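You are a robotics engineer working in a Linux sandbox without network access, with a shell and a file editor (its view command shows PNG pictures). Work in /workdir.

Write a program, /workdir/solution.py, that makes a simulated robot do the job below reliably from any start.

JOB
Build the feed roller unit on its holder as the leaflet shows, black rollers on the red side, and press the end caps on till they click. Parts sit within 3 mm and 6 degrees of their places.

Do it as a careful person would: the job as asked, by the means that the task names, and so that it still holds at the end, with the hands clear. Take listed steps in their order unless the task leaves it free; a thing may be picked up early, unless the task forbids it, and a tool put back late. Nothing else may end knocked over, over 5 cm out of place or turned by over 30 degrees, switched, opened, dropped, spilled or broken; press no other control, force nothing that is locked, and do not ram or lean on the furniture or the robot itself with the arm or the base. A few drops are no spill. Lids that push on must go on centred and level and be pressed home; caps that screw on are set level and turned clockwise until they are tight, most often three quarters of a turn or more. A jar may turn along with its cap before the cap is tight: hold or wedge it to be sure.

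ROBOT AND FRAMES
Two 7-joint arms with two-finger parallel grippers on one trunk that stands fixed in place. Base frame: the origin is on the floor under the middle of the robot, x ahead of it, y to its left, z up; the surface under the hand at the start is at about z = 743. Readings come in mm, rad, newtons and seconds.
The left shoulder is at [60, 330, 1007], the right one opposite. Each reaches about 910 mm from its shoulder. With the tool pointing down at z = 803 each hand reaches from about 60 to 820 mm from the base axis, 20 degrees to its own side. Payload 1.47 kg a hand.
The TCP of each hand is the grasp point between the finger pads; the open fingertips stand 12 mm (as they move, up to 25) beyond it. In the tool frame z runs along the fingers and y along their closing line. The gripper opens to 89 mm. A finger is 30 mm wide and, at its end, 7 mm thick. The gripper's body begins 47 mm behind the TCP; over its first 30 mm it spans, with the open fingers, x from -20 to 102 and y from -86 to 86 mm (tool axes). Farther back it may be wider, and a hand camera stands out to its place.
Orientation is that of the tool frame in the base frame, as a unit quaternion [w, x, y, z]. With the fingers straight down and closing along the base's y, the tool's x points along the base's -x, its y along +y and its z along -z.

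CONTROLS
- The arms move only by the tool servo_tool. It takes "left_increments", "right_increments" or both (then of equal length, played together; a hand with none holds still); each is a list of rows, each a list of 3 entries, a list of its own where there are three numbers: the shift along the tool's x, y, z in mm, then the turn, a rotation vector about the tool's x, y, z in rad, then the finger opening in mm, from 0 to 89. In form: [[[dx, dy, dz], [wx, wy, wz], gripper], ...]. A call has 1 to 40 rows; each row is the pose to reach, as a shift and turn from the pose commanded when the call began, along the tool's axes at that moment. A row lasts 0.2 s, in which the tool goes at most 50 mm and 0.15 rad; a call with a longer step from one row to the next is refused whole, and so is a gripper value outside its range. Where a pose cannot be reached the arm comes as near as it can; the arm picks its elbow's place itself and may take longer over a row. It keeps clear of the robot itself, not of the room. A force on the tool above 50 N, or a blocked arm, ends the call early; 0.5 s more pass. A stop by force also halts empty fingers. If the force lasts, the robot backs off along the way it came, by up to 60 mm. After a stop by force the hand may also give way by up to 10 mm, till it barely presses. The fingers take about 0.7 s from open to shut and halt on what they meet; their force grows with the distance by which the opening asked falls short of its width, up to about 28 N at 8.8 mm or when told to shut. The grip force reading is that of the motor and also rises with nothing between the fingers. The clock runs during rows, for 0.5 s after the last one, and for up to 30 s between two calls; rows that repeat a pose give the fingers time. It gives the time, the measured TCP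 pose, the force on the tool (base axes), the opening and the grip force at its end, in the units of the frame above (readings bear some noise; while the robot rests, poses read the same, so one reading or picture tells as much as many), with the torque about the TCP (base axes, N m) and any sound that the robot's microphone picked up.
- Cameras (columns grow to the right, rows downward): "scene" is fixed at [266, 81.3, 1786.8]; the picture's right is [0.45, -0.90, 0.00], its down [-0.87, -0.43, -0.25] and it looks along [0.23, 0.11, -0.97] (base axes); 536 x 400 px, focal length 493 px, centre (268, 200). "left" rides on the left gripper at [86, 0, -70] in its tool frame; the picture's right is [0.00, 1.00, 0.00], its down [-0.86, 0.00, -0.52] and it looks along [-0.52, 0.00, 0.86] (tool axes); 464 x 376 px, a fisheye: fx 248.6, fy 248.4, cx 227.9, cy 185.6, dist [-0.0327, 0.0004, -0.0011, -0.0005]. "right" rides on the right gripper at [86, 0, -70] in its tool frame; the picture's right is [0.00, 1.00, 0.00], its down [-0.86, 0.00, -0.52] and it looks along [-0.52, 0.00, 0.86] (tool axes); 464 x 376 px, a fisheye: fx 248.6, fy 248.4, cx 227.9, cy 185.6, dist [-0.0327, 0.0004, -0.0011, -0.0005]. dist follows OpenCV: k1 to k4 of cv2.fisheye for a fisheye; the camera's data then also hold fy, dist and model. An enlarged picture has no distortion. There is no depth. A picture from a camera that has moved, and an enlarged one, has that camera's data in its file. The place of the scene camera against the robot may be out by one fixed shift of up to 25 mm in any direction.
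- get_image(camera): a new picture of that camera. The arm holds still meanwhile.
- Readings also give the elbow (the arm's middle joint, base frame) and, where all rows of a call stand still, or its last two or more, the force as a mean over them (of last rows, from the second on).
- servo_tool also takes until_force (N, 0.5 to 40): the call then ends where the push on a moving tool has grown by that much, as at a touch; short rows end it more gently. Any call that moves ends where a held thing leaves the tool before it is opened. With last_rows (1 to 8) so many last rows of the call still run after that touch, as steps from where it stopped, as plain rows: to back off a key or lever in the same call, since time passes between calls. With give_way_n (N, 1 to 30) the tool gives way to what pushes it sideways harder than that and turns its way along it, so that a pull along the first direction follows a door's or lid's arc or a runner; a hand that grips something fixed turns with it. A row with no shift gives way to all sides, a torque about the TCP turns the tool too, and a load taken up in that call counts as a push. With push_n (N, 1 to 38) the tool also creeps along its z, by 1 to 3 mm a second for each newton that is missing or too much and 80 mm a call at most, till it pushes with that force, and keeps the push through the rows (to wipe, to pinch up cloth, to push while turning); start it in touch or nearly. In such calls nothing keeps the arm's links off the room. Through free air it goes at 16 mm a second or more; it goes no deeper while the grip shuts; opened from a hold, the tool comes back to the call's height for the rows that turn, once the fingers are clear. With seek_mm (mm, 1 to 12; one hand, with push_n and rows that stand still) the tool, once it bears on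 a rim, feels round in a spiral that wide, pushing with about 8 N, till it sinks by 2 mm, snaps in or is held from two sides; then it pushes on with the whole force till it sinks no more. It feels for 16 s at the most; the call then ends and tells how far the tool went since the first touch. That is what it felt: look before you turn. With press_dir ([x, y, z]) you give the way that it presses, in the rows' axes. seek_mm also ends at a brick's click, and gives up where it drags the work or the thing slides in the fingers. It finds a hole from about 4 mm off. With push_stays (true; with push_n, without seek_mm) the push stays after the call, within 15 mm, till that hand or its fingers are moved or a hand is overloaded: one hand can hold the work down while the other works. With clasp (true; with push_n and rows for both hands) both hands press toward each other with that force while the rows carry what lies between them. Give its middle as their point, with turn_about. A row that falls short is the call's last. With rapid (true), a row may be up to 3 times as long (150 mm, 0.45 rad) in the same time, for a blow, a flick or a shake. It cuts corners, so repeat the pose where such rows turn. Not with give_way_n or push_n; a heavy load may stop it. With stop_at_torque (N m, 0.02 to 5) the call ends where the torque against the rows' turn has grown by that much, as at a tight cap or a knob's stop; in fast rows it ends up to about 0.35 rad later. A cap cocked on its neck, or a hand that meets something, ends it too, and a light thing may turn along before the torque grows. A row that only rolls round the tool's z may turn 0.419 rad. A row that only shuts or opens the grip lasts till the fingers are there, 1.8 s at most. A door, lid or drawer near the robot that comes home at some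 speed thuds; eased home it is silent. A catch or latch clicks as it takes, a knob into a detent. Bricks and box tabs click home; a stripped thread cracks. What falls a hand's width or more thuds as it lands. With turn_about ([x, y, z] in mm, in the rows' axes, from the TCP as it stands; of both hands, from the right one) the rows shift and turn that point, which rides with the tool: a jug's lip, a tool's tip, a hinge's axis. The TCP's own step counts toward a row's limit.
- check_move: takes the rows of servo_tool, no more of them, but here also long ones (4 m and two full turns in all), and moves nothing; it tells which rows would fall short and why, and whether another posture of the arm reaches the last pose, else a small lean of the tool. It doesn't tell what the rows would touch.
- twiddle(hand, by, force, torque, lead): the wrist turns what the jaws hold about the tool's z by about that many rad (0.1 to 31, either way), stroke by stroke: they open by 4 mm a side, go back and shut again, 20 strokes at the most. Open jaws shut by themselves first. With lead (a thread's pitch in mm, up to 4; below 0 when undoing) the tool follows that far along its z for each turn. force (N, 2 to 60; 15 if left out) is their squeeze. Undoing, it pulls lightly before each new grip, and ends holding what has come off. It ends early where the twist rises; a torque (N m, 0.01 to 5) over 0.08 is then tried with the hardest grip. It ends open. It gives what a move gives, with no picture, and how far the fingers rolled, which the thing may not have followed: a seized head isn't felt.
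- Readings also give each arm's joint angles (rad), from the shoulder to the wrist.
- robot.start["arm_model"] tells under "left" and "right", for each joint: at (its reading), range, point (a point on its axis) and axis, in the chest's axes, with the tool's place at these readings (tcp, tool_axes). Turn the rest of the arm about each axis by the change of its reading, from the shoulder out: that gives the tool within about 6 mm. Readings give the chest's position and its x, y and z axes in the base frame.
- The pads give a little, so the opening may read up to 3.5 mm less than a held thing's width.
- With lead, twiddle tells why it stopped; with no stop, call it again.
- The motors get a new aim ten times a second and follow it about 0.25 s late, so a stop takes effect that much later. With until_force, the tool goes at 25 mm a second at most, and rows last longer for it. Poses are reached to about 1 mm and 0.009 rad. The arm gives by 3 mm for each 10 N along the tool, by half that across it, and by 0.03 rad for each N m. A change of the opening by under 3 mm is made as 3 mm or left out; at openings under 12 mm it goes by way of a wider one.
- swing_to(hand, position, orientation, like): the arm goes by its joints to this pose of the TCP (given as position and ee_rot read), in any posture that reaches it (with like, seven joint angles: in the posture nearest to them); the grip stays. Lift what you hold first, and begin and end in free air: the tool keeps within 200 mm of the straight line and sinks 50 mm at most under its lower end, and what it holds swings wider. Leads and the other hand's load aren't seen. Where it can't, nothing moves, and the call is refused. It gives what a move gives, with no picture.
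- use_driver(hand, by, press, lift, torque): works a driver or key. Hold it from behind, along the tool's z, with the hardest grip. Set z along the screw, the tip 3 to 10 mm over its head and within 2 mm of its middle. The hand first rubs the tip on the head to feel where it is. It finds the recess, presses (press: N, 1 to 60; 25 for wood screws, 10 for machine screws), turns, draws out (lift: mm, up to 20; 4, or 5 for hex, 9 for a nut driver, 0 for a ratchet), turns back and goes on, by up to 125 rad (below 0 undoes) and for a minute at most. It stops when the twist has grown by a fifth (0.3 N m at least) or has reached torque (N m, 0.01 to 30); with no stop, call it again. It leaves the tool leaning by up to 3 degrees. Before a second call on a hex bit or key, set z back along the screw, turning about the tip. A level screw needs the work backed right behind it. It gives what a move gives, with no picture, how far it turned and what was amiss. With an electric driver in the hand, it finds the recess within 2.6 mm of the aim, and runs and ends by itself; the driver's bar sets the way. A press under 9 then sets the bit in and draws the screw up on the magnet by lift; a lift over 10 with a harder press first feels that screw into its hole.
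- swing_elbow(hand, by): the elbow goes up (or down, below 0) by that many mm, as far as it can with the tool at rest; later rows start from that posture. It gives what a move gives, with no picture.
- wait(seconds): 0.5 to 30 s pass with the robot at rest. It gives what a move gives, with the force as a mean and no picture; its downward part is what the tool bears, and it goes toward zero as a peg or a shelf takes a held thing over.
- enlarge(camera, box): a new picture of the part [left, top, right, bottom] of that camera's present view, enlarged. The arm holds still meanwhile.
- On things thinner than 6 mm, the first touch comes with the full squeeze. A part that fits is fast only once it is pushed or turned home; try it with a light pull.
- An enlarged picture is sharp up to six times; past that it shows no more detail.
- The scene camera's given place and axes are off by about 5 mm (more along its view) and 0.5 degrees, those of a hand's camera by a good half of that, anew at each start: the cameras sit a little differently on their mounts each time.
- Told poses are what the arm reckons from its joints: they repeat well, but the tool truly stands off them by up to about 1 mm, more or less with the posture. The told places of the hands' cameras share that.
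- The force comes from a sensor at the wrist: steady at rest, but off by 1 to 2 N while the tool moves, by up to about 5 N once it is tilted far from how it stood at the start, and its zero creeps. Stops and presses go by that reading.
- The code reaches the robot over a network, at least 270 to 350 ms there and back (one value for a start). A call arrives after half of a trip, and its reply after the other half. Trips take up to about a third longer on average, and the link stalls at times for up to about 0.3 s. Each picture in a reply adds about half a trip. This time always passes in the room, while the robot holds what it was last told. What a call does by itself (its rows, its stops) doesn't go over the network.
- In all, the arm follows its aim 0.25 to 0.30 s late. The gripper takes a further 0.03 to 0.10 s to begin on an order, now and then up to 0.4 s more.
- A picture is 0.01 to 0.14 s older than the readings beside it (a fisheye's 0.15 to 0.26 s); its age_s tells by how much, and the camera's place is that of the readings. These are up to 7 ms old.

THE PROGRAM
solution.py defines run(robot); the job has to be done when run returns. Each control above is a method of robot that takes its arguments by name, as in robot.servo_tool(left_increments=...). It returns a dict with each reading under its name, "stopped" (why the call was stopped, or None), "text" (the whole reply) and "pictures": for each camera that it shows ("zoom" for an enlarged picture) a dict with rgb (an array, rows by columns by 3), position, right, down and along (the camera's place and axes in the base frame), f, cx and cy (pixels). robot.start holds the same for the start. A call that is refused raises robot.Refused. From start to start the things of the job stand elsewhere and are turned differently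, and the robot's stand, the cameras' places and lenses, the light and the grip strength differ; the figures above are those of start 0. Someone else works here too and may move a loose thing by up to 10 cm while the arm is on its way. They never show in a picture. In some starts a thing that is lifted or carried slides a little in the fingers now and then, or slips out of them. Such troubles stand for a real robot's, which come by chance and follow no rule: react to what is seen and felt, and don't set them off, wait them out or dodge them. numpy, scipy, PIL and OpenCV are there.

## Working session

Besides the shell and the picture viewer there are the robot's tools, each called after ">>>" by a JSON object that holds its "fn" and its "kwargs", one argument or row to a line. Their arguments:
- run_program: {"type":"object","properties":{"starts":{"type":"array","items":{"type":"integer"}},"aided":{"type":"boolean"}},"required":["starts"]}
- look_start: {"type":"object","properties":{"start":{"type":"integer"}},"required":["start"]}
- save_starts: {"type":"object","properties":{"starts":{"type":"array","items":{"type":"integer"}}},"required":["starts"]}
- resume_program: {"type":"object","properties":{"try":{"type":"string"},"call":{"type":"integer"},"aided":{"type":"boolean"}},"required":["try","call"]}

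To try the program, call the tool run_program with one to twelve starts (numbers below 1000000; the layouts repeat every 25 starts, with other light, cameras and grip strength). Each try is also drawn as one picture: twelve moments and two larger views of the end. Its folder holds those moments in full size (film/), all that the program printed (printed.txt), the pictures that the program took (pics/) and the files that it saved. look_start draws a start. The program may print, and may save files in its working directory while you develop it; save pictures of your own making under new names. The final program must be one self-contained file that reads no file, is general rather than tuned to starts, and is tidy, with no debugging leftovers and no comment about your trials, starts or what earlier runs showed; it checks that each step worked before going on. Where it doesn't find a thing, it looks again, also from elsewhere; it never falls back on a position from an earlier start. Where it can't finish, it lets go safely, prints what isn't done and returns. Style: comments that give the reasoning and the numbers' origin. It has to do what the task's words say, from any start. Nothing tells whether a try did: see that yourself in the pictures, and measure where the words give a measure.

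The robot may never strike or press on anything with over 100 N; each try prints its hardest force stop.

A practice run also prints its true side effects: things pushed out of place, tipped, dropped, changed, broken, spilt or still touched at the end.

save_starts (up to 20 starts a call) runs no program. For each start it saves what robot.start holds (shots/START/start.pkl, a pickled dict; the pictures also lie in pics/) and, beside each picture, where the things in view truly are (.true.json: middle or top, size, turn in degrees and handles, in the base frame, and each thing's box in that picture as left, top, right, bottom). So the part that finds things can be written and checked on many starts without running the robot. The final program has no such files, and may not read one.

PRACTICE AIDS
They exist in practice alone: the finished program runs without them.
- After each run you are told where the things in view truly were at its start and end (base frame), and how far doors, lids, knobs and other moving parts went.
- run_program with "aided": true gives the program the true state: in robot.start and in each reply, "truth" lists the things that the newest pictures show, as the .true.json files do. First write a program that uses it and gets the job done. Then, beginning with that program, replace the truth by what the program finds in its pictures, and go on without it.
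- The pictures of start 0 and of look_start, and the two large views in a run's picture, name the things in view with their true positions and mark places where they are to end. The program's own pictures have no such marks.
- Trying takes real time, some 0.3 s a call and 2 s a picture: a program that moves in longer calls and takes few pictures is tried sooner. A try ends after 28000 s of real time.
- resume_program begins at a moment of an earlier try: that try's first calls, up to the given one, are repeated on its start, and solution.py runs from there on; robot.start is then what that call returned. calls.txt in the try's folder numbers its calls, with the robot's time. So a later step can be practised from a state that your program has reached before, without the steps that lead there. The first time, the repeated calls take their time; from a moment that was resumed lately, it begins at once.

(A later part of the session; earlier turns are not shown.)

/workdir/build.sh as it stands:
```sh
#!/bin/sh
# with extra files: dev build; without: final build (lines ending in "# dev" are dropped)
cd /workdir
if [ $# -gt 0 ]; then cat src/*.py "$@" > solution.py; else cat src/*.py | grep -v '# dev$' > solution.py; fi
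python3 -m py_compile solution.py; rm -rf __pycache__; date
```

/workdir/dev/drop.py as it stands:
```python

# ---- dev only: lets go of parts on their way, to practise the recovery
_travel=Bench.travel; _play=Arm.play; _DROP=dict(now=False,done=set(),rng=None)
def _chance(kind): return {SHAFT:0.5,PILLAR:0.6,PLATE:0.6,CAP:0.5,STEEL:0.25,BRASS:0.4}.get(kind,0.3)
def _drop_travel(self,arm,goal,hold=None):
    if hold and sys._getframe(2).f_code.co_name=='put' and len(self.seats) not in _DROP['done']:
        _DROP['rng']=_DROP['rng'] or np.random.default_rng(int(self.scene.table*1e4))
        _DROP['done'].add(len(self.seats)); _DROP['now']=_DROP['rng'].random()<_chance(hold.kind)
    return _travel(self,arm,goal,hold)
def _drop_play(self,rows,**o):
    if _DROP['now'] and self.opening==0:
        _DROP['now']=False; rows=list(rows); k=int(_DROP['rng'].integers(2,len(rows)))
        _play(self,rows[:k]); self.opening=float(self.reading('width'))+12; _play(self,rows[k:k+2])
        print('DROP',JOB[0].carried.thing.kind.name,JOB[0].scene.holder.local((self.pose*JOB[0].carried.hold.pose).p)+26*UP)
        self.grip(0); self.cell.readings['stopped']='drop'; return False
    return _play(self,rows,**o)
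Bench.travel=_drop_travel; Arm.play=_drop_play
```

>>> {"fn": "run_program", "kwargs": {
  "starts": [10,11,12,13,14,16]
}}

```text
start 10: the program ran to its end; ended at 201 s after 95 calls; force stops 0; side effects: fr short2 is still touched; picture: runs/015_start10/film.png
truly, at the start (base frame, mm): roller shaft middle [726.0, 117.0, 820.0], turned -126.0 degrees; black pillar middle [698.0, 78.0, 796.0], turned -126.0 degrees; bearing plate middle [615.0, 169.0, 739.0], turned 102.0 degrees; short steel spacer middle [552.0, -112.0, 738.0], turned 7.0 degrees; black rubber roller middle [521.0, 180.0, 744.0], turned 169.0 degrees; short steel spacer middle [465.0, 26.0, 738.0], turned -26.0 degrees; black rubber roller middle [710.0, 277.0, 744.0], turned 108.0 degrees; long brass spacer middle [546.0, 11.0, 742.0], turned -113.0 degrees; yellow drive gear middle [541.0, 313.0, 739.0], turned -1.0 degrees; roller shaft middle [704.0, -250.0, 820.0], turned -97.0 degrees; black pillar middle [710.0, -202.0, 796.0], turned -97.0 degrees; bearing plate middle [500.0, -245.0, 739.0], turned -86.0 degrees; short steel spacer middle [588.0, 21.0, 738.0], turned 62.0 degrees; white pinch roller middle [638.0, -312.0, 744.0], turned 158.0 degrees; short steel spacer middle [435.0, -21.0, 738.0], turned 110.0 degrees; white pinch roller middle [441.0, -394.0, 744.0], turned 62.0 degrees
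truly, at the end (base frame, mm): roller shaft middle [726.0, 117.0, 820.0], turned -126.0 degrees; black pillar middle [698.0, 78.0, 796.0], turned -126.0 degrees; bearing plate middle [615.0, 169.0, 739.0], turned 102.0 degrees; short steel spacer middle [552.0, -112.0, 738.0], turned 7.0 degrees; black rubber roller middle [521.0, 180.0, 744.0], turned 169.0 degrees; short steel spacer middle [465.0, 26.0, 738.0], turned -26.0 degrees; black rubber roller middle [710.0, 277.0, 744.0], turned 108.0 degrees; long brass spacer middle [546.0, 11.0, 742.0], turned -113.0 degrees; yellow drive gear middle [541.0, 313.0, 739.0], turned -1.0 degrees; roller shaft middle [704.0, -250.0, 820.0], turned -97.0 degrees; black pillar middle [710.0, -202.0, 796.0], turned -97.0 degrees; bearing plate middle [500.0, -245.0, 739.0], turned -86.0 degrees; short steel spacer middle [588.0, 22.0, 751.0], turned 62.0 degrees; white pinch roller middle [638.0, -312.0, 744.0], turned 158.0 degrees; short steel spacer middle [435.0, -21.0, 738.0], turned 110.0 degrees; white pinch roller middle [441.0, -394.0, 744.0], turned 62.0 degrees
ion.py", line 1666, in relay
    self.set_down(plan.leave)
    ~~~~~~~~~~~~~^^^^^^^^^^^^
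  File "solution.py", line 1633, in set_down
    self.reach(arm, raised(stance, 35), stance, plan.hold)
    ~~~~~~~~~~^^^^^^^^^^^^^^^^^^^^^^^^^^^^^^^^^^^^^^^^^^^^
  File "solution.py", line 1544, in reach
    self.travel(arm, stance, hold)
    ~~~~~~~~~~~^^^^^^^^^^^^^^^^^^^
  File "solution.py", line 1941, in _drop_travel
    if hold and sys._getframe(2).f_code.co_name=='put' and len(self.seats) not in _DROP['done']:
                ^^^
NameError: name 'sys' is not defined. Did you forget to import 'sys'?

start 11: the program ran to its end; ended at 186 s after 91 calls; force stops 0; side effects: fr short2 is still touched; picture: runs/015_start11/film.png
truly, at the start (base frame, mm): roller shaft middle [736.0, 61.0, 832.0], turned -137.0 degrees; black pillar middle [701.0, 29.0, 808.0], turned -137.0 degrees; bearing plate middle [559.0, 35.0, 751.0], turned -13.0 degrees; short steel spacer middle [556.0, -128.0, 750.0], turned -95.0 degrees; black rubber roller middle [799.0, -155.0, 756.0], turned 37.0 degrees; short steel spacer middle [599.0, -46.0, 750.0], turned 7.0 degrees; black rubber roller middle [549.0, 102.0, 756.0], turned -29.0 degrees; long brass spacer middle [486.0, -144.0, 754.0], turned 108.0 degrees; yellow drive gear middle [677.0, 169.0, 751.0], turned -91.0 degrees; roller shaft middle [637.0, -373.0, 832.0], turned -101.0 degrees; black pillar middle [646.0, -326.0, 808.0], turned -101.0 degrees; bearing plate middle [502.0, -434.0, 751.0], turned -28.0 degrees; short steel spacer middle [589.0, -176.0, 750.0], turned 110.0 degrees; white pinch roller middle [776.0, -256.0, 756.0], turned 106.0 degrees; short steel spacer middle [713.0, -243.0, 750.0], turned 170.0 degrees; white pinch roller middle [531.0, -220.0, 756.0], turned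 -60.0 degrees
truly, at the end (base frame, mm): roller shaft middle [736.0, 61.0, 832.0], turned -137.0 degrees; black pillar middle [701.0, 29.0, 808.0], turned -137.0 degrees; bearing plate middle [559.0, 35.0, 751.0], turned -13.0 degrees; short steel spacer middle [556.0, -128.0, 750.0], turned -95.0 degrees; black rubber roller middle [799.0, -155.0, 756.0], turned 37.0 degrees; short steel spacer middle [599.0, -46.0, 750.0], turned 7.0 degrees; black rubber roller middle [549.0, 102.0, 756.0], turned -29.0 degrees; long brass spacer middle [486.0, -144.0, 754.0], turned 108.0 degrees; yellow drive gear middle [677.0, 169.0, 751.0], turned -91.0 degrees; roller shaft middle [637.0, -373.0, 832.0], turned -101.0 degrees; black pillar middle [646.0, -326.0, 808.0], turned -101.0 degrees; bearing plate middle [502.0, -434.0, 751.0], turned -28.0 degrees; short steel spacer middle [589.0, -176.0, 762.0], turned 110.0 degrees; white pinch roller middle [776.0, -256.0, 756.0], turned 106.0 degrees; short steel spacer middle [713.0, -243.0, 750.0], turned 170.0 degrees; white pinch roller middle [531.0, -220.0, 756.0], turned -60.0 degrees
ion.py", line 1666, in relay
    self.set_down(plan.leave)
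    ~~~~~~~~~~~~~^^^^^^^^^^^^
  File "solution.py", line 1633, in set_down
    self.reach(arm, raised(stance, 35), stance, plan.hold)
    ~~~~~~~~~~^^^^^^^^^^^^^^^^^^^^^^^^^^^^^^^^^^^^^^^^^^^^
  File "solution.py", line 1544, in reach
    self.travel(arm, stance, hold)
    ~~~~~~~~~~~^^^^^^^^^^^^^^^^^^^
  File "solution.py", line 1941, in _drop_travel
    if hold and sys._getframe(2).f_code.co_name=='put' and len(self.seats) not in _DROP['done']:
                ^^^
NameError: name 'sys' is not defined. Did you forget to import 'sys'?

start 12: the program ran to its end; ended at 173 s after 87 calls; force stops 0; side effects: fr long2 is still touched; picture: runs/015_start12/film.png
truly, at the start (base frame, mm): roller shaft middle [676.0, 198.0, 819.0], turned -89.0 degrees; black pillar middle [677.0, 150.0, 795.0], turned -89.0 degrees; bearing plate middle [431.0, 215.0, 739.0], turned 116.0 degrees; short steel spacer middle [808.0, -9.0, 738.0], turned 25.0 degrees; black rubber roller middle [505.0, 52.0, 744.0], turned -36.0 degrees; short steel spacer middle [765.0, -60.0, 738.0], turned 58.0 degrees; black rubber roller middle [549.0, 212.0, 744.0], turned -38.0 degrees; long brass spacer middle [674.0, -130.0, 742.0], turned -28.0 degrees; yellow drive gear middle [713.0, 57.0, 739.0], turned -13.0 degrees; roller shaft middle [619.0, -231.0, 819.0], turned -84.0 degrees; black pillar middle [614.0, -183.0, 795.0], turned -84.0 degrees; bearing plate middle [455.0, -170.0, 739.0], turned -124.0 degrees; short steel spacer middle [389.0, 109.0, 738.0], turned -111.0 degrees; white pinch roller middle [736.0, -223.0, 744.0], turned -171.0 degrees; short steel spacer middle [534.0, 121.0, 738.0], turned -62.0 degrees; white pinch roller middle [547.0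, -301.0, 744.0], turned 0.0 degrees
truly, at the end (base frame, mm): roller shaft middle [676.0, 198.0, 819.0], turned -89.0 degrees; black pillar middle [677.0, 150.0, 795.0], turned -89.0 degrees; bearing plate middle [431.0, 215.0, 739.0], turned 116.0 degrees; short steel spacer middle [808.0, -9.0, 738.0], turned 25.0 degrees; black rubber roller middle [505.0, 52.0, 744.0], turned -36.0 degrees; short steel spacer middle [765.0, -60.0, 738.0], turned 58.0 degrees; black rubber roller middle [549.0, 212.0, 744.0], turned -38.0 degrees; long brass spacer middle [674.0, -130.0, 742.0], turned -28.0 degrees; yellow drive gear middle [713.0, 57.0, 739.0], turned -13.0 degrees; roller shaft middle [619.0, -231.0, 819.0], turned -84.0 degrees; black pillar middle [614.0, -183.0, 795.0], turned -84.0 degrees; bearing plate middle [455.0, -170.0, 739.0], turned -124.0 degrees; short steel spacer middle [389.0, 109.0, 738.0], turned -111.0 degrees; white pinch roller middle [736.0, -223.0, 744.0], turned -171.0 degrees; short steel spacer middle [534.0, 121.0, 738.0], turned -62.0 degrees; white pinch roller middle [547.0, -301.0, 744.0], turned 0.0 degrees
ion.py", line 1666, in relay
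    self.set_down(plan.leave)
    ~~~~~~~~~~~~~^^^^^^^^^^^^
  File "solution.py", line 1633, in set_down
    self.reach(arm, raised(stance, 35), stance, plan.hold)
    ~~~~~~~~~~^^^^^^^^^^^^^^^^^^^^^^^^^^^^^^^^^^^^^^^^^^^^
  File "solution.py", line 1544, in reach
    self.travel(arm, stance, hold)
    ~~~~~~~~~~~^^^^^^^^^^^^^^^^^^^
  File "solution.py", line 1941, in _drop_travel
    if hold and sys._getframe(2).f_code.co_name=='put' and len(self.seats) not in _DROP['done']:
                ^^^
NameError: name 'sys' is not defined. Did you forget to import 'sys'?

start 13: the program ran to its end; ended at 186 s after 91 calls; force stops 0; side effects: fr cap2 is still touched; picture: runs/015_start13/film.png
truly, at the start (base frame, mm): roller shaft middle [673.0, 123.0, 828.0], turned -100.0 degrees; black pillar middle [664.0, 76.0, 805.0], turned -100.0 degrees; bearing plate middle [560.0, 119.0, 748.0], turned -113.0 degrees; short steel spacer middle [611.0, 222.0, 747.0], turned -149.0 degrees; black rubber roller middle [457.0, 202.0, 753.0], turned 23.0 degrees; short steel spacer middle [337.0, -229.0, 747.0], turned 73.0 degrees; black rubber roller middle [428.0, -42.0, 753.0], turned 4.0 degrees; long brass spacer middle [659.0, -170.0, 751.0], turned -53.0 degrees; yellow drive gear middle [676.0, -48.0, 748.0], turned 144.0 degrees; roller shaft middle [662.0, -301.0, 828.0], turned -115.0 degrees; black pillar middle [683.0, -257.0, 805.0], turned -115.0 degrees; bearing plate middle [349.0, -126.0, 748.0], turned -92.0 degrees; short steel spacer middle [671.0, 16.0, 747.0], turned 128.0 degrees; white pinch roller middle [518.0, -237.0, 753.0], turned -11.0 degrees; short steel spacer middle [571.0, 24.0, 747.0], turned -87.0 degrees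; white pinch roller middle [561.0, -343.0, 753.0], turned 156.0 degrees
truly, at the end (base frame, mm): roller shaft middle [673.0, 123.0, 828.0], turned -100.0 degrees; black pillar middle [664.0, 76.0, 805.0], turned -100.0 degrees; bearing plate middle [560.0, 119.0, 748.0], turned -113.0 degrees; short steel spacer middle [611.0, 222.0, 747.0], turned -149.0 degrees; black rubber roller middle [457.0, 202.0, 753.0], turned 23.0 degrees; short steel spacer middle [337.0, -229.0, 747.0], turned 73.0 degrees; black rubber roller middle [428.0, -42.0, 753.0], turned 4.0 degrees; long brass spacer middle [659.0, -170.0, 751.0], turned -53.0 degrees; yellow drive gear middle [676.0, -48.0, 748.0], turned 144.0 degrees; roller shaft middle [662.0, -301.0, 828.0], turned -115.0 degrees; black pillar middle [683.0, -257.0, 805.0], turned -115.0 degrees; bearing plate middle [349.0, -126.0, 748.0], turned -92.0 degrees; short steel spacer middle [671.0, 16.0, 747.0], turned 128.0 degrees; white pinch roller middle [518.0, -237.0, 753.0], turned -11.0 degrees; short steel spacer middle [571.0, 24.0, 747.0], turned -87.0 degrees; white pinch roller middle [561.0, -343.0, 753.0], turned 156.0 degrees
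ion.py", line 1666, in relay
    self.set_down(plan.leave)
    ~~~~~~~~~~~~~^^^^^^^^^^^^
  File "solution.py", line 1633, in set_down
    self.reach(arm, raised(stance, 35), stance, plan.hold)
    ~~~~~~~~~~^^^^^^^^^^^^^^^^^^^^^^^^^^^^^^^^^^^^^^^^^^^^
  File "solution.py", line 1544, in reach
    self.travel(arm, stance, hold)
    ~~~~~~~~~~~^^^^^^^^^^^^^^^^^^^
  File "solution.py", line 1941, in _drop_travel
    if hold and sys._getframe(2).f_code.co_name=='put' and len(self.seats) not in _DROP['done']:
                ^^^
NameError: name 'sys' is not defined. Did you forget to import 'sys'?

start 14: the program ran to its end; ended at 179 s after 86 calls; force stops 0; side effects: fr shaft2 is still touched; picture: runs/015_start14/film.png
truly, at the start (base frame, mm): roller shaft middle [662.0, 257.0, 833.0], turned -73.0 degrees; black pillar middle [676.0, 211.0, 809.0], turned -73.0 degrees; bearing plate middle [396.0, 74.0, 753.0], turned -92.0 degrees; short steel spacer middle [477.0, 24.0, 752.0], turned -175.0 degrees; black rubber roller middle [455.0, 140.0, 758.0], turned -106.0 degrees; short steel spacer middle [486.0, 56.0, 752.0], turned -81.0 degrees; black rubber roller middle [457.0, 240.0, 758.0], turned -33.0 degrees; long brass spacer middle [724.0, -53.0, 756.0], turned 83.0 degrees; yellow drive gear middle [385.0, 200.0, 753.0], turned -57.0 degrees; roller shaft middle [581.0, -230.0, 833.0], turned -59.0 degrees; black pillar middle [556.0, -189.0, 809.0], turned -59.0 degrees; bearing plate middle [426.0, -329.0, 753.0], turned 172.0 degrees; short steel spacer middle [641.0, 103.0, 752.0], turned -142.0 degrees; white pinch roller middle [696.0, -182.0, 758.0], turned 176.0 degrees; short steel spacer middle [758.0, -240.0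, 752.0], turned 134.0 degrees; white pinch roller middle [604.0, -310.0, 758.0], turned 54.0 degrees
truly, at the end (base frame, mm): roller shaft middle [662.0, 257.0, 833.0], turned -73.0 degrees; black pillar middle [676.0, 211.0, 809.0], turned -73.0 degrees; bearing plate middle [396.0, 74.0, 753.0], turned -92.0 degrees; short steel spacer middle [477.0, 24.0, 752.0], turned -175.0 degrees; black rubber roller middle [455.0, 140.0, 758.0], turned -106.0 degrees; short steel spacer middle [486.0, 56.0, 752.0], turned -81.0 degrees; black rubber roller middle [457.0, 240.0, 758.0], turned -33.0 degrees; long brass spacer middle [724.0, -53.0, 756.0], turned 83.0 degrees; yellow drive gear middle [385.0, 200.0, 753.0], turned -57.0 degrees; roller shaft middle [581.0, -230.0, 863.0], turned -59.0 degrees; black pillar middle [556.0, -189.0, 809.0], turned -59.0 degrees; bearing plate middle [426.0, -329.0, 753.0], turned 172.0 degrees; short steel spacer middle [641.0, 103.0, 752.0], turned -142.0 degrees; white pinch roller middle [696.0, -182.0, 758.0], turned 176.0 degrees; short steel spacer middle [758.0, -240.0, 752.0], turned 134.0 degrees; white pinch roller middle [604.0, -310.0, 758.0], turned 54.0 degrees
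)
                     ~~~~~~~~^^^^^^
  File "solution.py", line 1743, in put
    self.reach(arm, sighting_stance(arm, leave.stance, seat), leave.stance, plan.hold)
    ~~~~~~~~~~^^^^^^^^^^^^^^^^^^^^^^^^^^^^^^^^^^^^^^^^^^^^^^^^^^^^^^^^^^^^^^^^^^^^^^^^
  File "solution.py", line 1544, in reach
    self.travel(arm, stance, hold)
    ~~~~~~~~~~~^^^^^^^^^^^^^^^^^^^
  File "solution.py", line 1941, in _drop_travel
    if hold and sys._getframe(2).f_code.co_name=='put' and len(self.seats) not in _DROP['done']:
                ^^^
NameError: name 'sys' is not defined. Did you forget to import 'sys'?

start 16: the program ran to its end; ended at 184 s after 89 calls; force stops 0; side effects: fr shaft2 is still touched; picture: runs/015_start16/film.png
truly, at the start (base frame, mm): roller shaft middle [645.0, 20.0, 829.0], turned -80.0 degrees; black pillar middle [653.0, -27.0, 805.0], turned -80.0 degrees; bearing plate middle [411.0, -228.0, 748.0], turned 56.0 degrees; short steel spacer middle [715.0, 202.0, 747.0], turned -35.0 degrees; black rubber roller middle [637.0, -121.0, 753.0], turned -81.0 degrees; short steel spacer middle [462.0, 172.0, 747.0], turned 159.0 degrees; black rubber roller middle [616.0, 113.0, 753.0], turned 64.0 degrees; long brass spacer middle [708.0, -174.0, 751.0], turned -136.0 degrees; yellow drive gear middle [538.0, 140.0, 748.0], turned 4.0 degrees; roller shaft middle [601.0, -356.0, 829.0], turned -74.0 degrees; black pillar middle [588.0, -310.0, 805.0], turned -74.0 degrees; bearing plate middle [428.0, -83.0, 748.0], turned -56.0 degrees; short steel spacer middle [448.0, 107.0, 747.0], turned -151.0 degrees; white pinch roller middle [695.0, -233.0, 753.0], turned -114.0 degrees; short steel spacer middle [608.0, -235.0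, 747.0], turned -172.0 degrees; white pinch roller middle [399.0, -340.0, 753.0], turned 139.0 degrees
truly, at the end (base frame, mm): roller shaft middle [645.0, 20.0, 829.0], turned -80.0 degrees; black pillar middle [653.0, -27.0, 805.0], turned -80.0 degrees; bearing plate middle [411.0, -228.0, 748.0], turned 56.0 degrees; short steel spacer middle [715.0, 202.0, 747.0], turned -35.0 degrees; black rubber roller middle [637.0, -121.0, 753.0], turned -81.0 degrees; short steel spacer middle [462.0, 172.0, 747.0], turned 159.0 degrees; black rubber roller middle [616.0, 113.0, 753.0], turned 64.0 degrees; long brass spacer middle [708.0, -174.0, 751.0], turned -136.0 degrees; yellow drive gear middle [538.0, 140.0, 748.0], turned 4.0 degrees; roller shaft middle [602.0, -356.0, 859.0], turned -74.0 degrees; black pillar middle [588.0, -310.0, 805.0], turned -74.0 degrees; bearing plate middle [428.0, -83.0, 748.0], turned -56.0 degrees; short steel spacer middle [448.0, 107.0, 747.0], turned -151.0 degrees; white pinch roller middle [695.0, -233.0, 753.0], turned -114.0 degrees; short steel spacer middle [608.0, -235.0, 747.0], turned -172.0 degrees; white pinch roller middle [399.0, -340.0, 753.0], turned 139.0 degrees
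)
                     ~~~~~~~~^^^^^^
  File "solution.py", line 1743, in put
    self.reach(arm, sighting_stance(arm, leave.stance, seat), leave.stance, plan.hold)
    ~~~~~~~~~~^^^^^^^^^^^^^^^^^^^^^^^^^^^^^^^^^^^^^^^^^^^^^^^^^^^^^^^^^^^^^^^^^^^^^^^^
  File "solution.py", line 1544, in reach
    self.travel(arm, stance, hold)
    ~~~~~~~~~~~^^^^^^^^^^^^^^^^^^^
  File "solution.py", line 1941, in _drop_travel
    if hold and sys._getframe(2).f_code.co_name=='put' and len(self.seats) not in _DROP['done']:
                ^^^
NameError: name 'sys' is not defined. Did you forget to import 'sys'?
```

```bash
cd /workdir && sed -i 's/^_travel=Bench/import sys\n_travel=Bench/' dev/drop.py && sed -i 's/rm -rf __pycache__; date/rm -rf __pycache__; python3 dev\/lint.py; date/' build.sh && rm -rf runs/015_*/pics && ./build.sh dev/rec.py dev/drop.py
```

```text
long lines [757, 867, 898, 1391, 1432, 1447, 1449, 1451, 1456, 1477, 1507, 1560, 1663, 1775, 1827, 1843, 1913, 1918, 1935, 1950] lines 1953
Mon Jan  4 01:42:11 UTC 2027
```

>>> {"fn": "run_program", "kwargs": {
  "starts": [10,11,12,13,14,16]
}}

```text
start 10: the program ran to its end; ended at 2039 s after 1112 calls; force stops 0; side effects: none; picture: runs/016_start10/film.png
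truly, at the start (base frame, mm): roller shaft middle [726.0, 117.0, 820.0], turned -126.0 degrees; black pillar middle [698.0, 78.0, 796.0], turned -126.0 degrees; bearing plate middle [615.0, 169.0, 739.0], turned 102.0 degrees; short steel spacer middle [552.0, -112.0, 738.0], turned 7.0 degrees; black rubber roller middle [521.0, 180.0, 744.0], turned 169.0 degrees; short steel spacer middle [465.0, 26.0, 738.0], turned -26.0 degrees; black rubber roller middle [710.0, 277.0, 744.0], turned 108.0 degrees; long brass spacer middle [546.0, 11.0, 742.0], turned -113.0 degrees; yellow drive gear middle [541.0, 313.0, 739.0], turned -1.0 degrees; roller shaft middle [704.0, -250.0, 820.0], turned -97.0 degrees; black pillar middle [710.0, -202.0, 796.0], turned -97.0 degrees; bearing plate middle [500.0, -245.0, 739.0], turned -86.0 degrees; short steel spacer middle [588.0, 21.0, 738.0], turned 62.0 degrees; white pinch roller middle [638.0, -312.0, 744.0], turned 158.0 degrees; short steel spacer middle [435.0, -21.0, 738.0], turned 110.0 degrees; white pinch roller middle [441.0, -394.0, 744.0], turned 62.0 degrees
truly, at the end (base frame, mm): roller shaft middle [636.0, -26.0, 814.0], turned -128.0 degrees; black pillar middle [639.0, 8.0, 813.0], turned 163.0 degrees; bearing plate middle [634.0, -46.0, 860.0], turned 85.0 degrees; black rubber roller middle [636.0, -26.0, 792.0], turned 3.0 degrees; black rubber roller middle [636.0, -26.0, 832.0], turned 60.0 degrees; long brass spacer middle [632.0, -65.0, 812.0], turned -87.0 degrees; yellow drive gear middle [636.0, -26.0, 872.0], turned -45.0 degrees; roller shaft middle [632.0, -65.0, 814.0], turned -132.0 degrees; black pillar middle [629.0, -99.0, 813.0], turned 179.0 degrees; bearing plate middle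 [634.0, -46.0, 765.0], turned -95.0 degrees; white pinch roller middle [632.0, -66.0, 832.0], turned 141.0 degrees; white pinch roller middle [632.0, -65.0, 792.0], turned 146.0 degrees; blue thumb wheel middle [637.0, -95.0, 872.0], turned -53.0 degrees; red end cap middle [494.0, 83.0, 741.0], turned -97.0 degrees; red end cap middle [542.0, -358.0, 741.0], turned -81.0 degrees; linear bearing middle [431.0, -600.0, 749.0], turned -95.0 degrees
Stopped: no blue wheel is to be seen. Not done: step 11: blue wheel on the plain side; step 12: end cap on the red side; step 12:

start 11: the program ran to its end; ended at 2040 s after 1298 calls; force stops 0; side effects: none; picture: runs/016_start11/film.png
truly, at the start (base frame, mm): roller shaft middle [736.0, 61.0, 832.0], turned -137.0 degrees; black pillar middle [701.0, 29.0, 808.0], turned -137.0 degrees; bearing plate middle [559.0, 35.0, 751.0], turned -13.0 degrees; short steel spacer middle [556.0, -128.0, 750.0], turned -95.0 degrees; black rubber roller middle [799.0, -155.0, 756.0], turned 37.0 degrees; short steel spacer middle [599.0, -46.0, 750.0], turned 7.0 degrees; black rubber roller middle [549.0, 102.0, 756.0], turned -29.0 degrees; long brass spacer middle [486.0, -144.0, 754.0], turned 108.0 degrees; yellow drive gear middle [677.0, 169.0, 751.0], turned -91.0 degrees; roller shaft middle [637.0, -373.0, 832.0], turned -101.0 degrees; black pillar middle [646.0, -326.0, 808.0], turned -101.0 degrees; bearing plate middle [502.0, -434.0, 751.0], turned -28.0 degrees; short steel spacer middle [589.0, -176.0, 750.0], turned 110.0 degrees; white pinch roller middle [776.0, -256.0, 756.0], turned 106.0 degrees; short steel spacer middle [713.0, -243.0, 750.0], turned 170.0 degrees;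 white pinch roller middle [531.0, -220.0, 756.0], turned -60.0 degrees
truly, at the end (base frame, mm): roller shaft middle [653.0, -171.0, 826.0], turned -161.0 degrees; black pillar middle [672.0, -96.0, 824.0], turned 79.0 degrees; bearing plate middle [559.0, 35.0, 751.0], turned -13.0 degrees; short steel spacer middle [653.0, -171.0, 860.0], turned -76.0 degrees; black rubber roller middle [664.0, -132.0, 844.0], turned 94.0 degrees; black rubber roller middle [664.0, -132.0, 804.0], turned -73.0 degrees; long brass spacer middle [653.0, -171.0, 824.0], turned -24.0 degrees; yellow drive gear middle [677.0, 169.0, 751.0], turned -91.0 degrees; roller shaft middle [664.0, -132.0, 826.0], turned -138.0 degrees; black pillar middle [854.0, -148.0, 751.0], turned 169.0 degrees; bearing plate middle [658.0, -151.0, 777.0], turned 74.0 degrees; short steel spacer middle [664.0, -132.0, 860.0], turned -69.0 degrees; white pinch roller middle [653.0, -171.0, 844.0], turned 142.0 degrees; white pinch roller middle [653.0, -170.0, 804.0], turned -67.0 degrees; blue thumb wheel middle [429.0, -335.0, 751.0], turned 35.0 degrees; red end cap middle [507.0, 147.0, 753.0], turned 27.0 degrees
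Stopped: no pillar is to be seen. Not done: step 9: pillar on the plain side; step 10: bearing plate; step 11: yellow gear on the

start 12: the program ran to its end; ended at 1509 s after 772 calls; force stops 0; side effects: none; picture: runs/016_start12/film.png
truly, at the start (base frame, mm): roller shaft middle [676.0, 198.0, 819.0], turned -89.0 degrees; black pillar middle [677.0, 150.0, 795.0], turned -89.0 degrees; bearing plate middle [431.0, 215.0, 739.0], turned 116.0 degrees; short steel spacer middle [808.0, -9.0, 738.0], turned 25.0 degrees; black rubber roller middle [505.0, 52.0, 744.0], turned -36.0 degrees; short steel spacer middle [765.0, -60.0, 738.0], turned 58.0 degrees; black rubber roller middle [549.0, 212.0, 744.0], turned -38.0 degrees; long brass spacer middle [674.0, -130.0, 742.0], turned -28.0 degrees; yellow drive gear middle [713.0, 57.0, 739.0], turned -13.0 degrees; roller shaft middle [619.0, -231.0, 819.0], turned -84.0 degrees; black pillar middle [614.0, -183.0, 795.0], turned -84.0 degrees; bearing plate middle [455.0, -170.0, 739.0], turned -124.0 degrees; short steel spacer middle [389.0, 109.0, 738.0], turned -111.0 degrees; white pinch roller middle [736.0, -223.0, 744.0], turned -171.0 degrees; short steel spacer middle [534.0, 121.0, 738.0], turned -62.0 degrees; white pinch roller middle [547.0, -301.0, 744.0], turned 0.0 degrees
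truly, at the end (base frame, mm): roller shaft middle [630.0, 18.0, 813.0], turned -59.0 degrees; black pillar middle [635.0, -56.0, 812.0], turned 86.0 degrees; bearing plate middle [631.0, -2.0, 860.0], turned 94.0 degrees; short steel spacer middle [633.0, -22.0, 848.0], turned 55.0 degrees; black rubber roller middle [630.0, 18.0, 832.0], turned -52.0 degrees; short steel spacer middle [630.0, 18.0, 848.0], turned 136.0 degrees; black rubber roller middle [630.0, 18.0, 792.0], turned -84.0 degrees; long brass spacer middle [633.0, -22.0, 812.0], turned 0.0 degrees; yellow drive gear middle [630.0, 18.0, 872.0], turned -88.0 degrees; roller shaft middle [633.0, -22.0, 813.0], turned -81.0 degrees; black pillar middle [628.0, 52.0, 812.0], turned -9.0 degrees; bearing plate middle [632.0, -2.0, 765.0], turned -86.0 degrees; white pinch roller middle [633.0, -22.0, 832.0], turned -82.0 degrees; white pinch roller middle [633.0, -22.0, 792.0], turned 43.0 degrees; long brass spacer middle [630.0, 18.0, 812.0], turned -81.0 degrees; blue thumb wheel middle [633.0, -22.0, 872.0], turned -177.0 degrees
The feed roller unit is built, and both end caps clicked.

start 13: the program ran to its end; ended at 1693 s after 954 calls; force stops 0; side effects: fr wheel on the floor; picture: runs/016_start13/film.png
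truly, at the start (base frame, mm): roller shaft middle [673.0, 123.0, 828.0], turned -100.0 degrees; black pillar middle [664.0, 76.0, 805.0], turned -100.0 degrees; bearing plate middle [560.0, 119.0, 748.0], turned -113.0 degrees; short steel spacer middle [611.0, 222.0, 747.0], turned -149.0 degrees; black rubber roller middle [457.0, 202.0, 753.0], turned 23.0 degrees; short steel spacer middle [337.0, -229.0, 747.0], turned 73.0 degrees; black rubber roller middle [428.0, -42.0, 753.0], turned 4.0 degrees; long brass spacer middle [659.0, -170.0, 751.0], turned -53.0 degrees; yellow drive gear middle [676.0, -48.0, 748.0], turned 144.0 degrees; roller shaft middle [662.0, -301.0, 828.0], turned -115.0 degrees; black pillar middle [683.0, -257.0, 805.0], turned -115.0 degrees; bearing plate middle [349.0, -126.0, 748.0], turned -92.0 degrees; short steel spacer middle [671.0, 16.0, 747.0], turned 128.0 degrees; white pinch roller middle [518.0, -237.0, 753.0], turned -11.0 degrees; short steel spacer middle [571.0, 24.0, 747.0], turned -87.0 degrees; white pinch roller middle [561.0, -343.0, 753.0], turned 156.0 degrees
truly, at the end (base frame, mm): roller shaft middle [570.0, -121.0, 822.0], turned 170.0 degrees; black pillar middle [568.0, -155.0, 822.0], turned 91.0 degrees; bearing plate middle [571.0, -101.0, 869.0], turned -93.0 degrees; black rubber roller middle [572.0, -81.0, 841.0], turned -73.0 degrees; black rubber roller middle [572.0, -81.0, 801.0], turned 19.0 degrees; yellow drive gear middle [572.0, -82.0, 881.0], turned 144.0 degrees; roller shaft middle [572.0, -81.0, 822.0], turned -126.0 degrees; black pillar middle [573.0, -47.0, 822.0], turned -55.0 degrees; bearing plate middle [571.0, -101.0, 774.0], turned -93.0 degrees; white pinch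 roller middle [570.0, -121.0, 801.0], turned 21.0 degrees; white pinch roller middle [570.0, -121.0, 841.0], turned -101.0 degrees; red end cap middle [569.0, 226.0, 749.0], turned -141.0 degrees; red end cap middle [456.0, 43.0, 749.0], turned 61.0 degrees; linear bearing middle [393.0, -664.0, 758.0], turned -92.0 degrees; orange rubber stop middle [494.0, -628.0, 751.0], turned -92.0 degrees; linear bearing middle [353.0, -663.0, 758.0], turned -92.0 degrees
Stopped: no blue wheel is to be seen. Not done: step 11: blue wheel on the plain side; step 12: end cap on the red side; step 12:

start 14: the program ran to its end; ended at 1548 s after 783 calls; force stops 0; side effects: none; picture: runs/016_start14/film.png
truly, at the start (base frame, mm): roller shaft middle [662.0, 257.0, 833.0], turned -73.0 degrees; black pillar middle [676.0, 211.0, 809.0], turned -73.0 degrees; bearing plate middle [396.0, 74.0, 753.0], turned -92.0 degrees; short steel spacer middle [477.0, 24.0, 752.0], turned -175.0 degrees; black rubber roller middle [455.0, 140.0, 758.0], turned -106.0 degrees; short steel spacer middle [486.0, 56.0, 752.0], turned -81.0 degrees; black rubber roller middle [457.0, 240.0, 758.0], turned -33.0 degrees; long brass spacer middle [724.0, -53.0, 756.0], turned 83.0 degrees; yellow drive gear middle [385.0, 200.0, 753.0], turned -57.0 degrees; roller shaft middle [581.0, -230.0, 833.0], turned -59.0 degrees; black pillar middle [556.0, -189.0, 809.0], turned -59.0 degrees; bearing plate middle [426.0, -329.0, 753.0], turned 172.0 degrees; short steel spacer middle [641.0, 103.0, 752.0], turned -142.0 degrees; white pinch roller middle [696.0, -182.0, 758.0], turned 176.0 degrees; short steel spacer middle [758.0, -240.0, 752.0], turned 134.0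 degrees; white pinch roller middle [604.0, -310.0, 758.0], turned 54.0 degrees
truly, at the end (base frame, mm): roller shaft middle [582.0, 10.0, 827.0], turned -56.0 degrees; black pillar middle [582.0, 44.0, 826.0], turned -147.0 degrees; bearing plate middle [582.0, -10.0, 779.0], turned -89.0 degrees; black rubber roller middle [582.0, 10.0, 845.0], turned -135.0 degrees; short steel spacer middle [582.0, 10.0, 861.0], turned -140.0 degrees; black rubber roller middle [582.0, 10.0, 806.0], turned -77.0 degrees; long brass spacer middle [582.0, -30.0, 826.0], turned 114.0 degrees; yellow drive gear middle [582.0, 10.0, 885.0], turned -72.0 degrees; roller shaft middle [582.0, -30.0, 827.0], turned -168.0 degrees; black pillar middle [583.0, -64.0, 826.0], turned -132.0 degrees; bearing plate middle [582.0, -10.0, 873.0], turned -90.0 degrees; white pinch roller middle [582.0, -30.0, 846.0], turned -105.0 degrees; short steel spacer middle [582.0, -30.0, 862.0], turned -164.0 degrees; white pinch roller middle [582.0, -30.0, 806.0], turned 144.0 degrees; long brass spacer middle [582.0, 10.0, 826.0], turned 120.0 degrees; blue thumb wheel middle [582.0, -30.0, 885.0], turned -156.0 degrees
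The feed roller unit is built, and both end caps clicked.

start 16: the program ran to its end; ended at 712 s after 438 calls; force stops 0; side effects: fr shaft2 on the floor; picture: runs/016_start16/film.png
truly, at the start (base frame, mm): roller shaft middle [645.0, 20.0, 829.0], turned -80.0 degrees; black pillar middle [653.0, -27.0, 805.0], turned -80.0 degrees; bearing plate middle [411.0, -228.0, 748.0], turned 56.0 degrees; short steel spacer middle [715.0, 202.0, 747.0], turned -35.0 degrees; black rubber roller middle [637.0, -121.0, 753.0], turned -81.0 degrees; short steel spacer middle [462.0, 172.0, 747.0], turned 159.0 degrees; black rubber roller middle [616.0, 113.0, 753.0], turned 64.0 degrees; long brass spacer middle [708.0, -174.0, 751.0], turned -136.0 degrees; yellow drive gear middle [538.0, 140.0, 748.0], turned 4.0 degrees; roller shaft middle [601.0, -356.0, 829.0], turned -74.0 degrees; black pillar middle [588.0, -310.0, 805.0], turned -74.0 degrees; bearing plate middle [428.0, -83.0, 748.0], turned -56.0 degrees; short steel spacer middle [448.0, 107.0, 747.0], turned -151.0 degrees; white pinch roller middle [695.0, -233.0, 753.0], turned -114.0 degrees; short steel spacer middle [608.0, -235.0, 747.0], turned -172.0 degrees; white pinch roller middle [399.0, -340.0, 753.0], turned 139.0 degrees
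truly, at the end (base frame, mm): roller shaft middle [568.0, -94.0, 823.0], turned -66.0 degrees; black pillar middle [653.0, -27.0, 805.0], turned -80.0 degrees; bearing plate middle [411.0, -228.0, 748.0], turned 56.0 degrees; short steel spacer middle [715.0, 202.0, 747.0], turned -35.0 degrees; black rubber roller middle [637.0, -121.0, 753.0], turned -81.0 degrees; short steel spacer middle [462.0, 172.0, 747.0], turned 159.0 degrees; black rubber roller middle [616.0, 113.0, 753.0], turned 64.0 degrees; long brass spacer middle [708.0, -174.0, 751.0], turned -136.0 degrees; yellow drive gear middle [538.0, 140.0, 748.0], turned 4.0 degrees; black pillar middle [588.0, -310.0, 805.0], turned -74.0 degrees; bearing plate middle [428.0, -83.0, 748.0], turned -56.0 degrees; short steel spacer middle [448.0, 107.0, 747.0], turned -151.0 degrees; white pinch roller middle [695.0, -233.0, 753.0], turned -114.0 degrees; short steel spacer middle [608.0, -235.0, 747.0], turned -172.0 degrees; white pinch roller middle [399.0, -340.0, 753.0], turned 139.0 degrees; long brass spacer middle [461.0, -477.0, 751.0], turned 99.0 degrees
Stopped: no shaft is to be seen. Not done: step 2: shaft on the plain side; step 3: bearing plate; step 4: short steel spacer on t
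```

```bash
cd /workdir && wc -l src/*.py && cat build.sh && ls runs | tail -30
```

```text
   13 src/a_head.py
  259 src/b_vision.py
  242 src/c_arm.py
  186 src/d_parts.py
  258 src/e_find.py
  360 src/f_plan.py
  192 src/g_look.py
  392 src/h_job.py
 1902 total
#!/bin/sh
# with extra files: dev build; without: final build (lines ending in "# dev" are dropped)
cd /workdir
if [ $# -gt 0 ]; then cat src/*.py "$@" > solution.py; else cat src/*.py | grep -v '# dev$' > solution.py; fi
python3 -m py_compile solution.py; rm -rf __pycache__; python3 dev/lint.py; date
012_start1
012_start11
012_start4
012_start5
012_start7
012_start8
013_start10
013_start12
013_start13
013_start14
014_start26
014_start27
014_start29
014_start30
014_start32
014_start33
014_start47
014_start49
015_start10
015_start11
015_start12
015_start13
015_start14
015_start16
016_start10
016_start11
016_start12
016_start13
016_start14
016_start16
```

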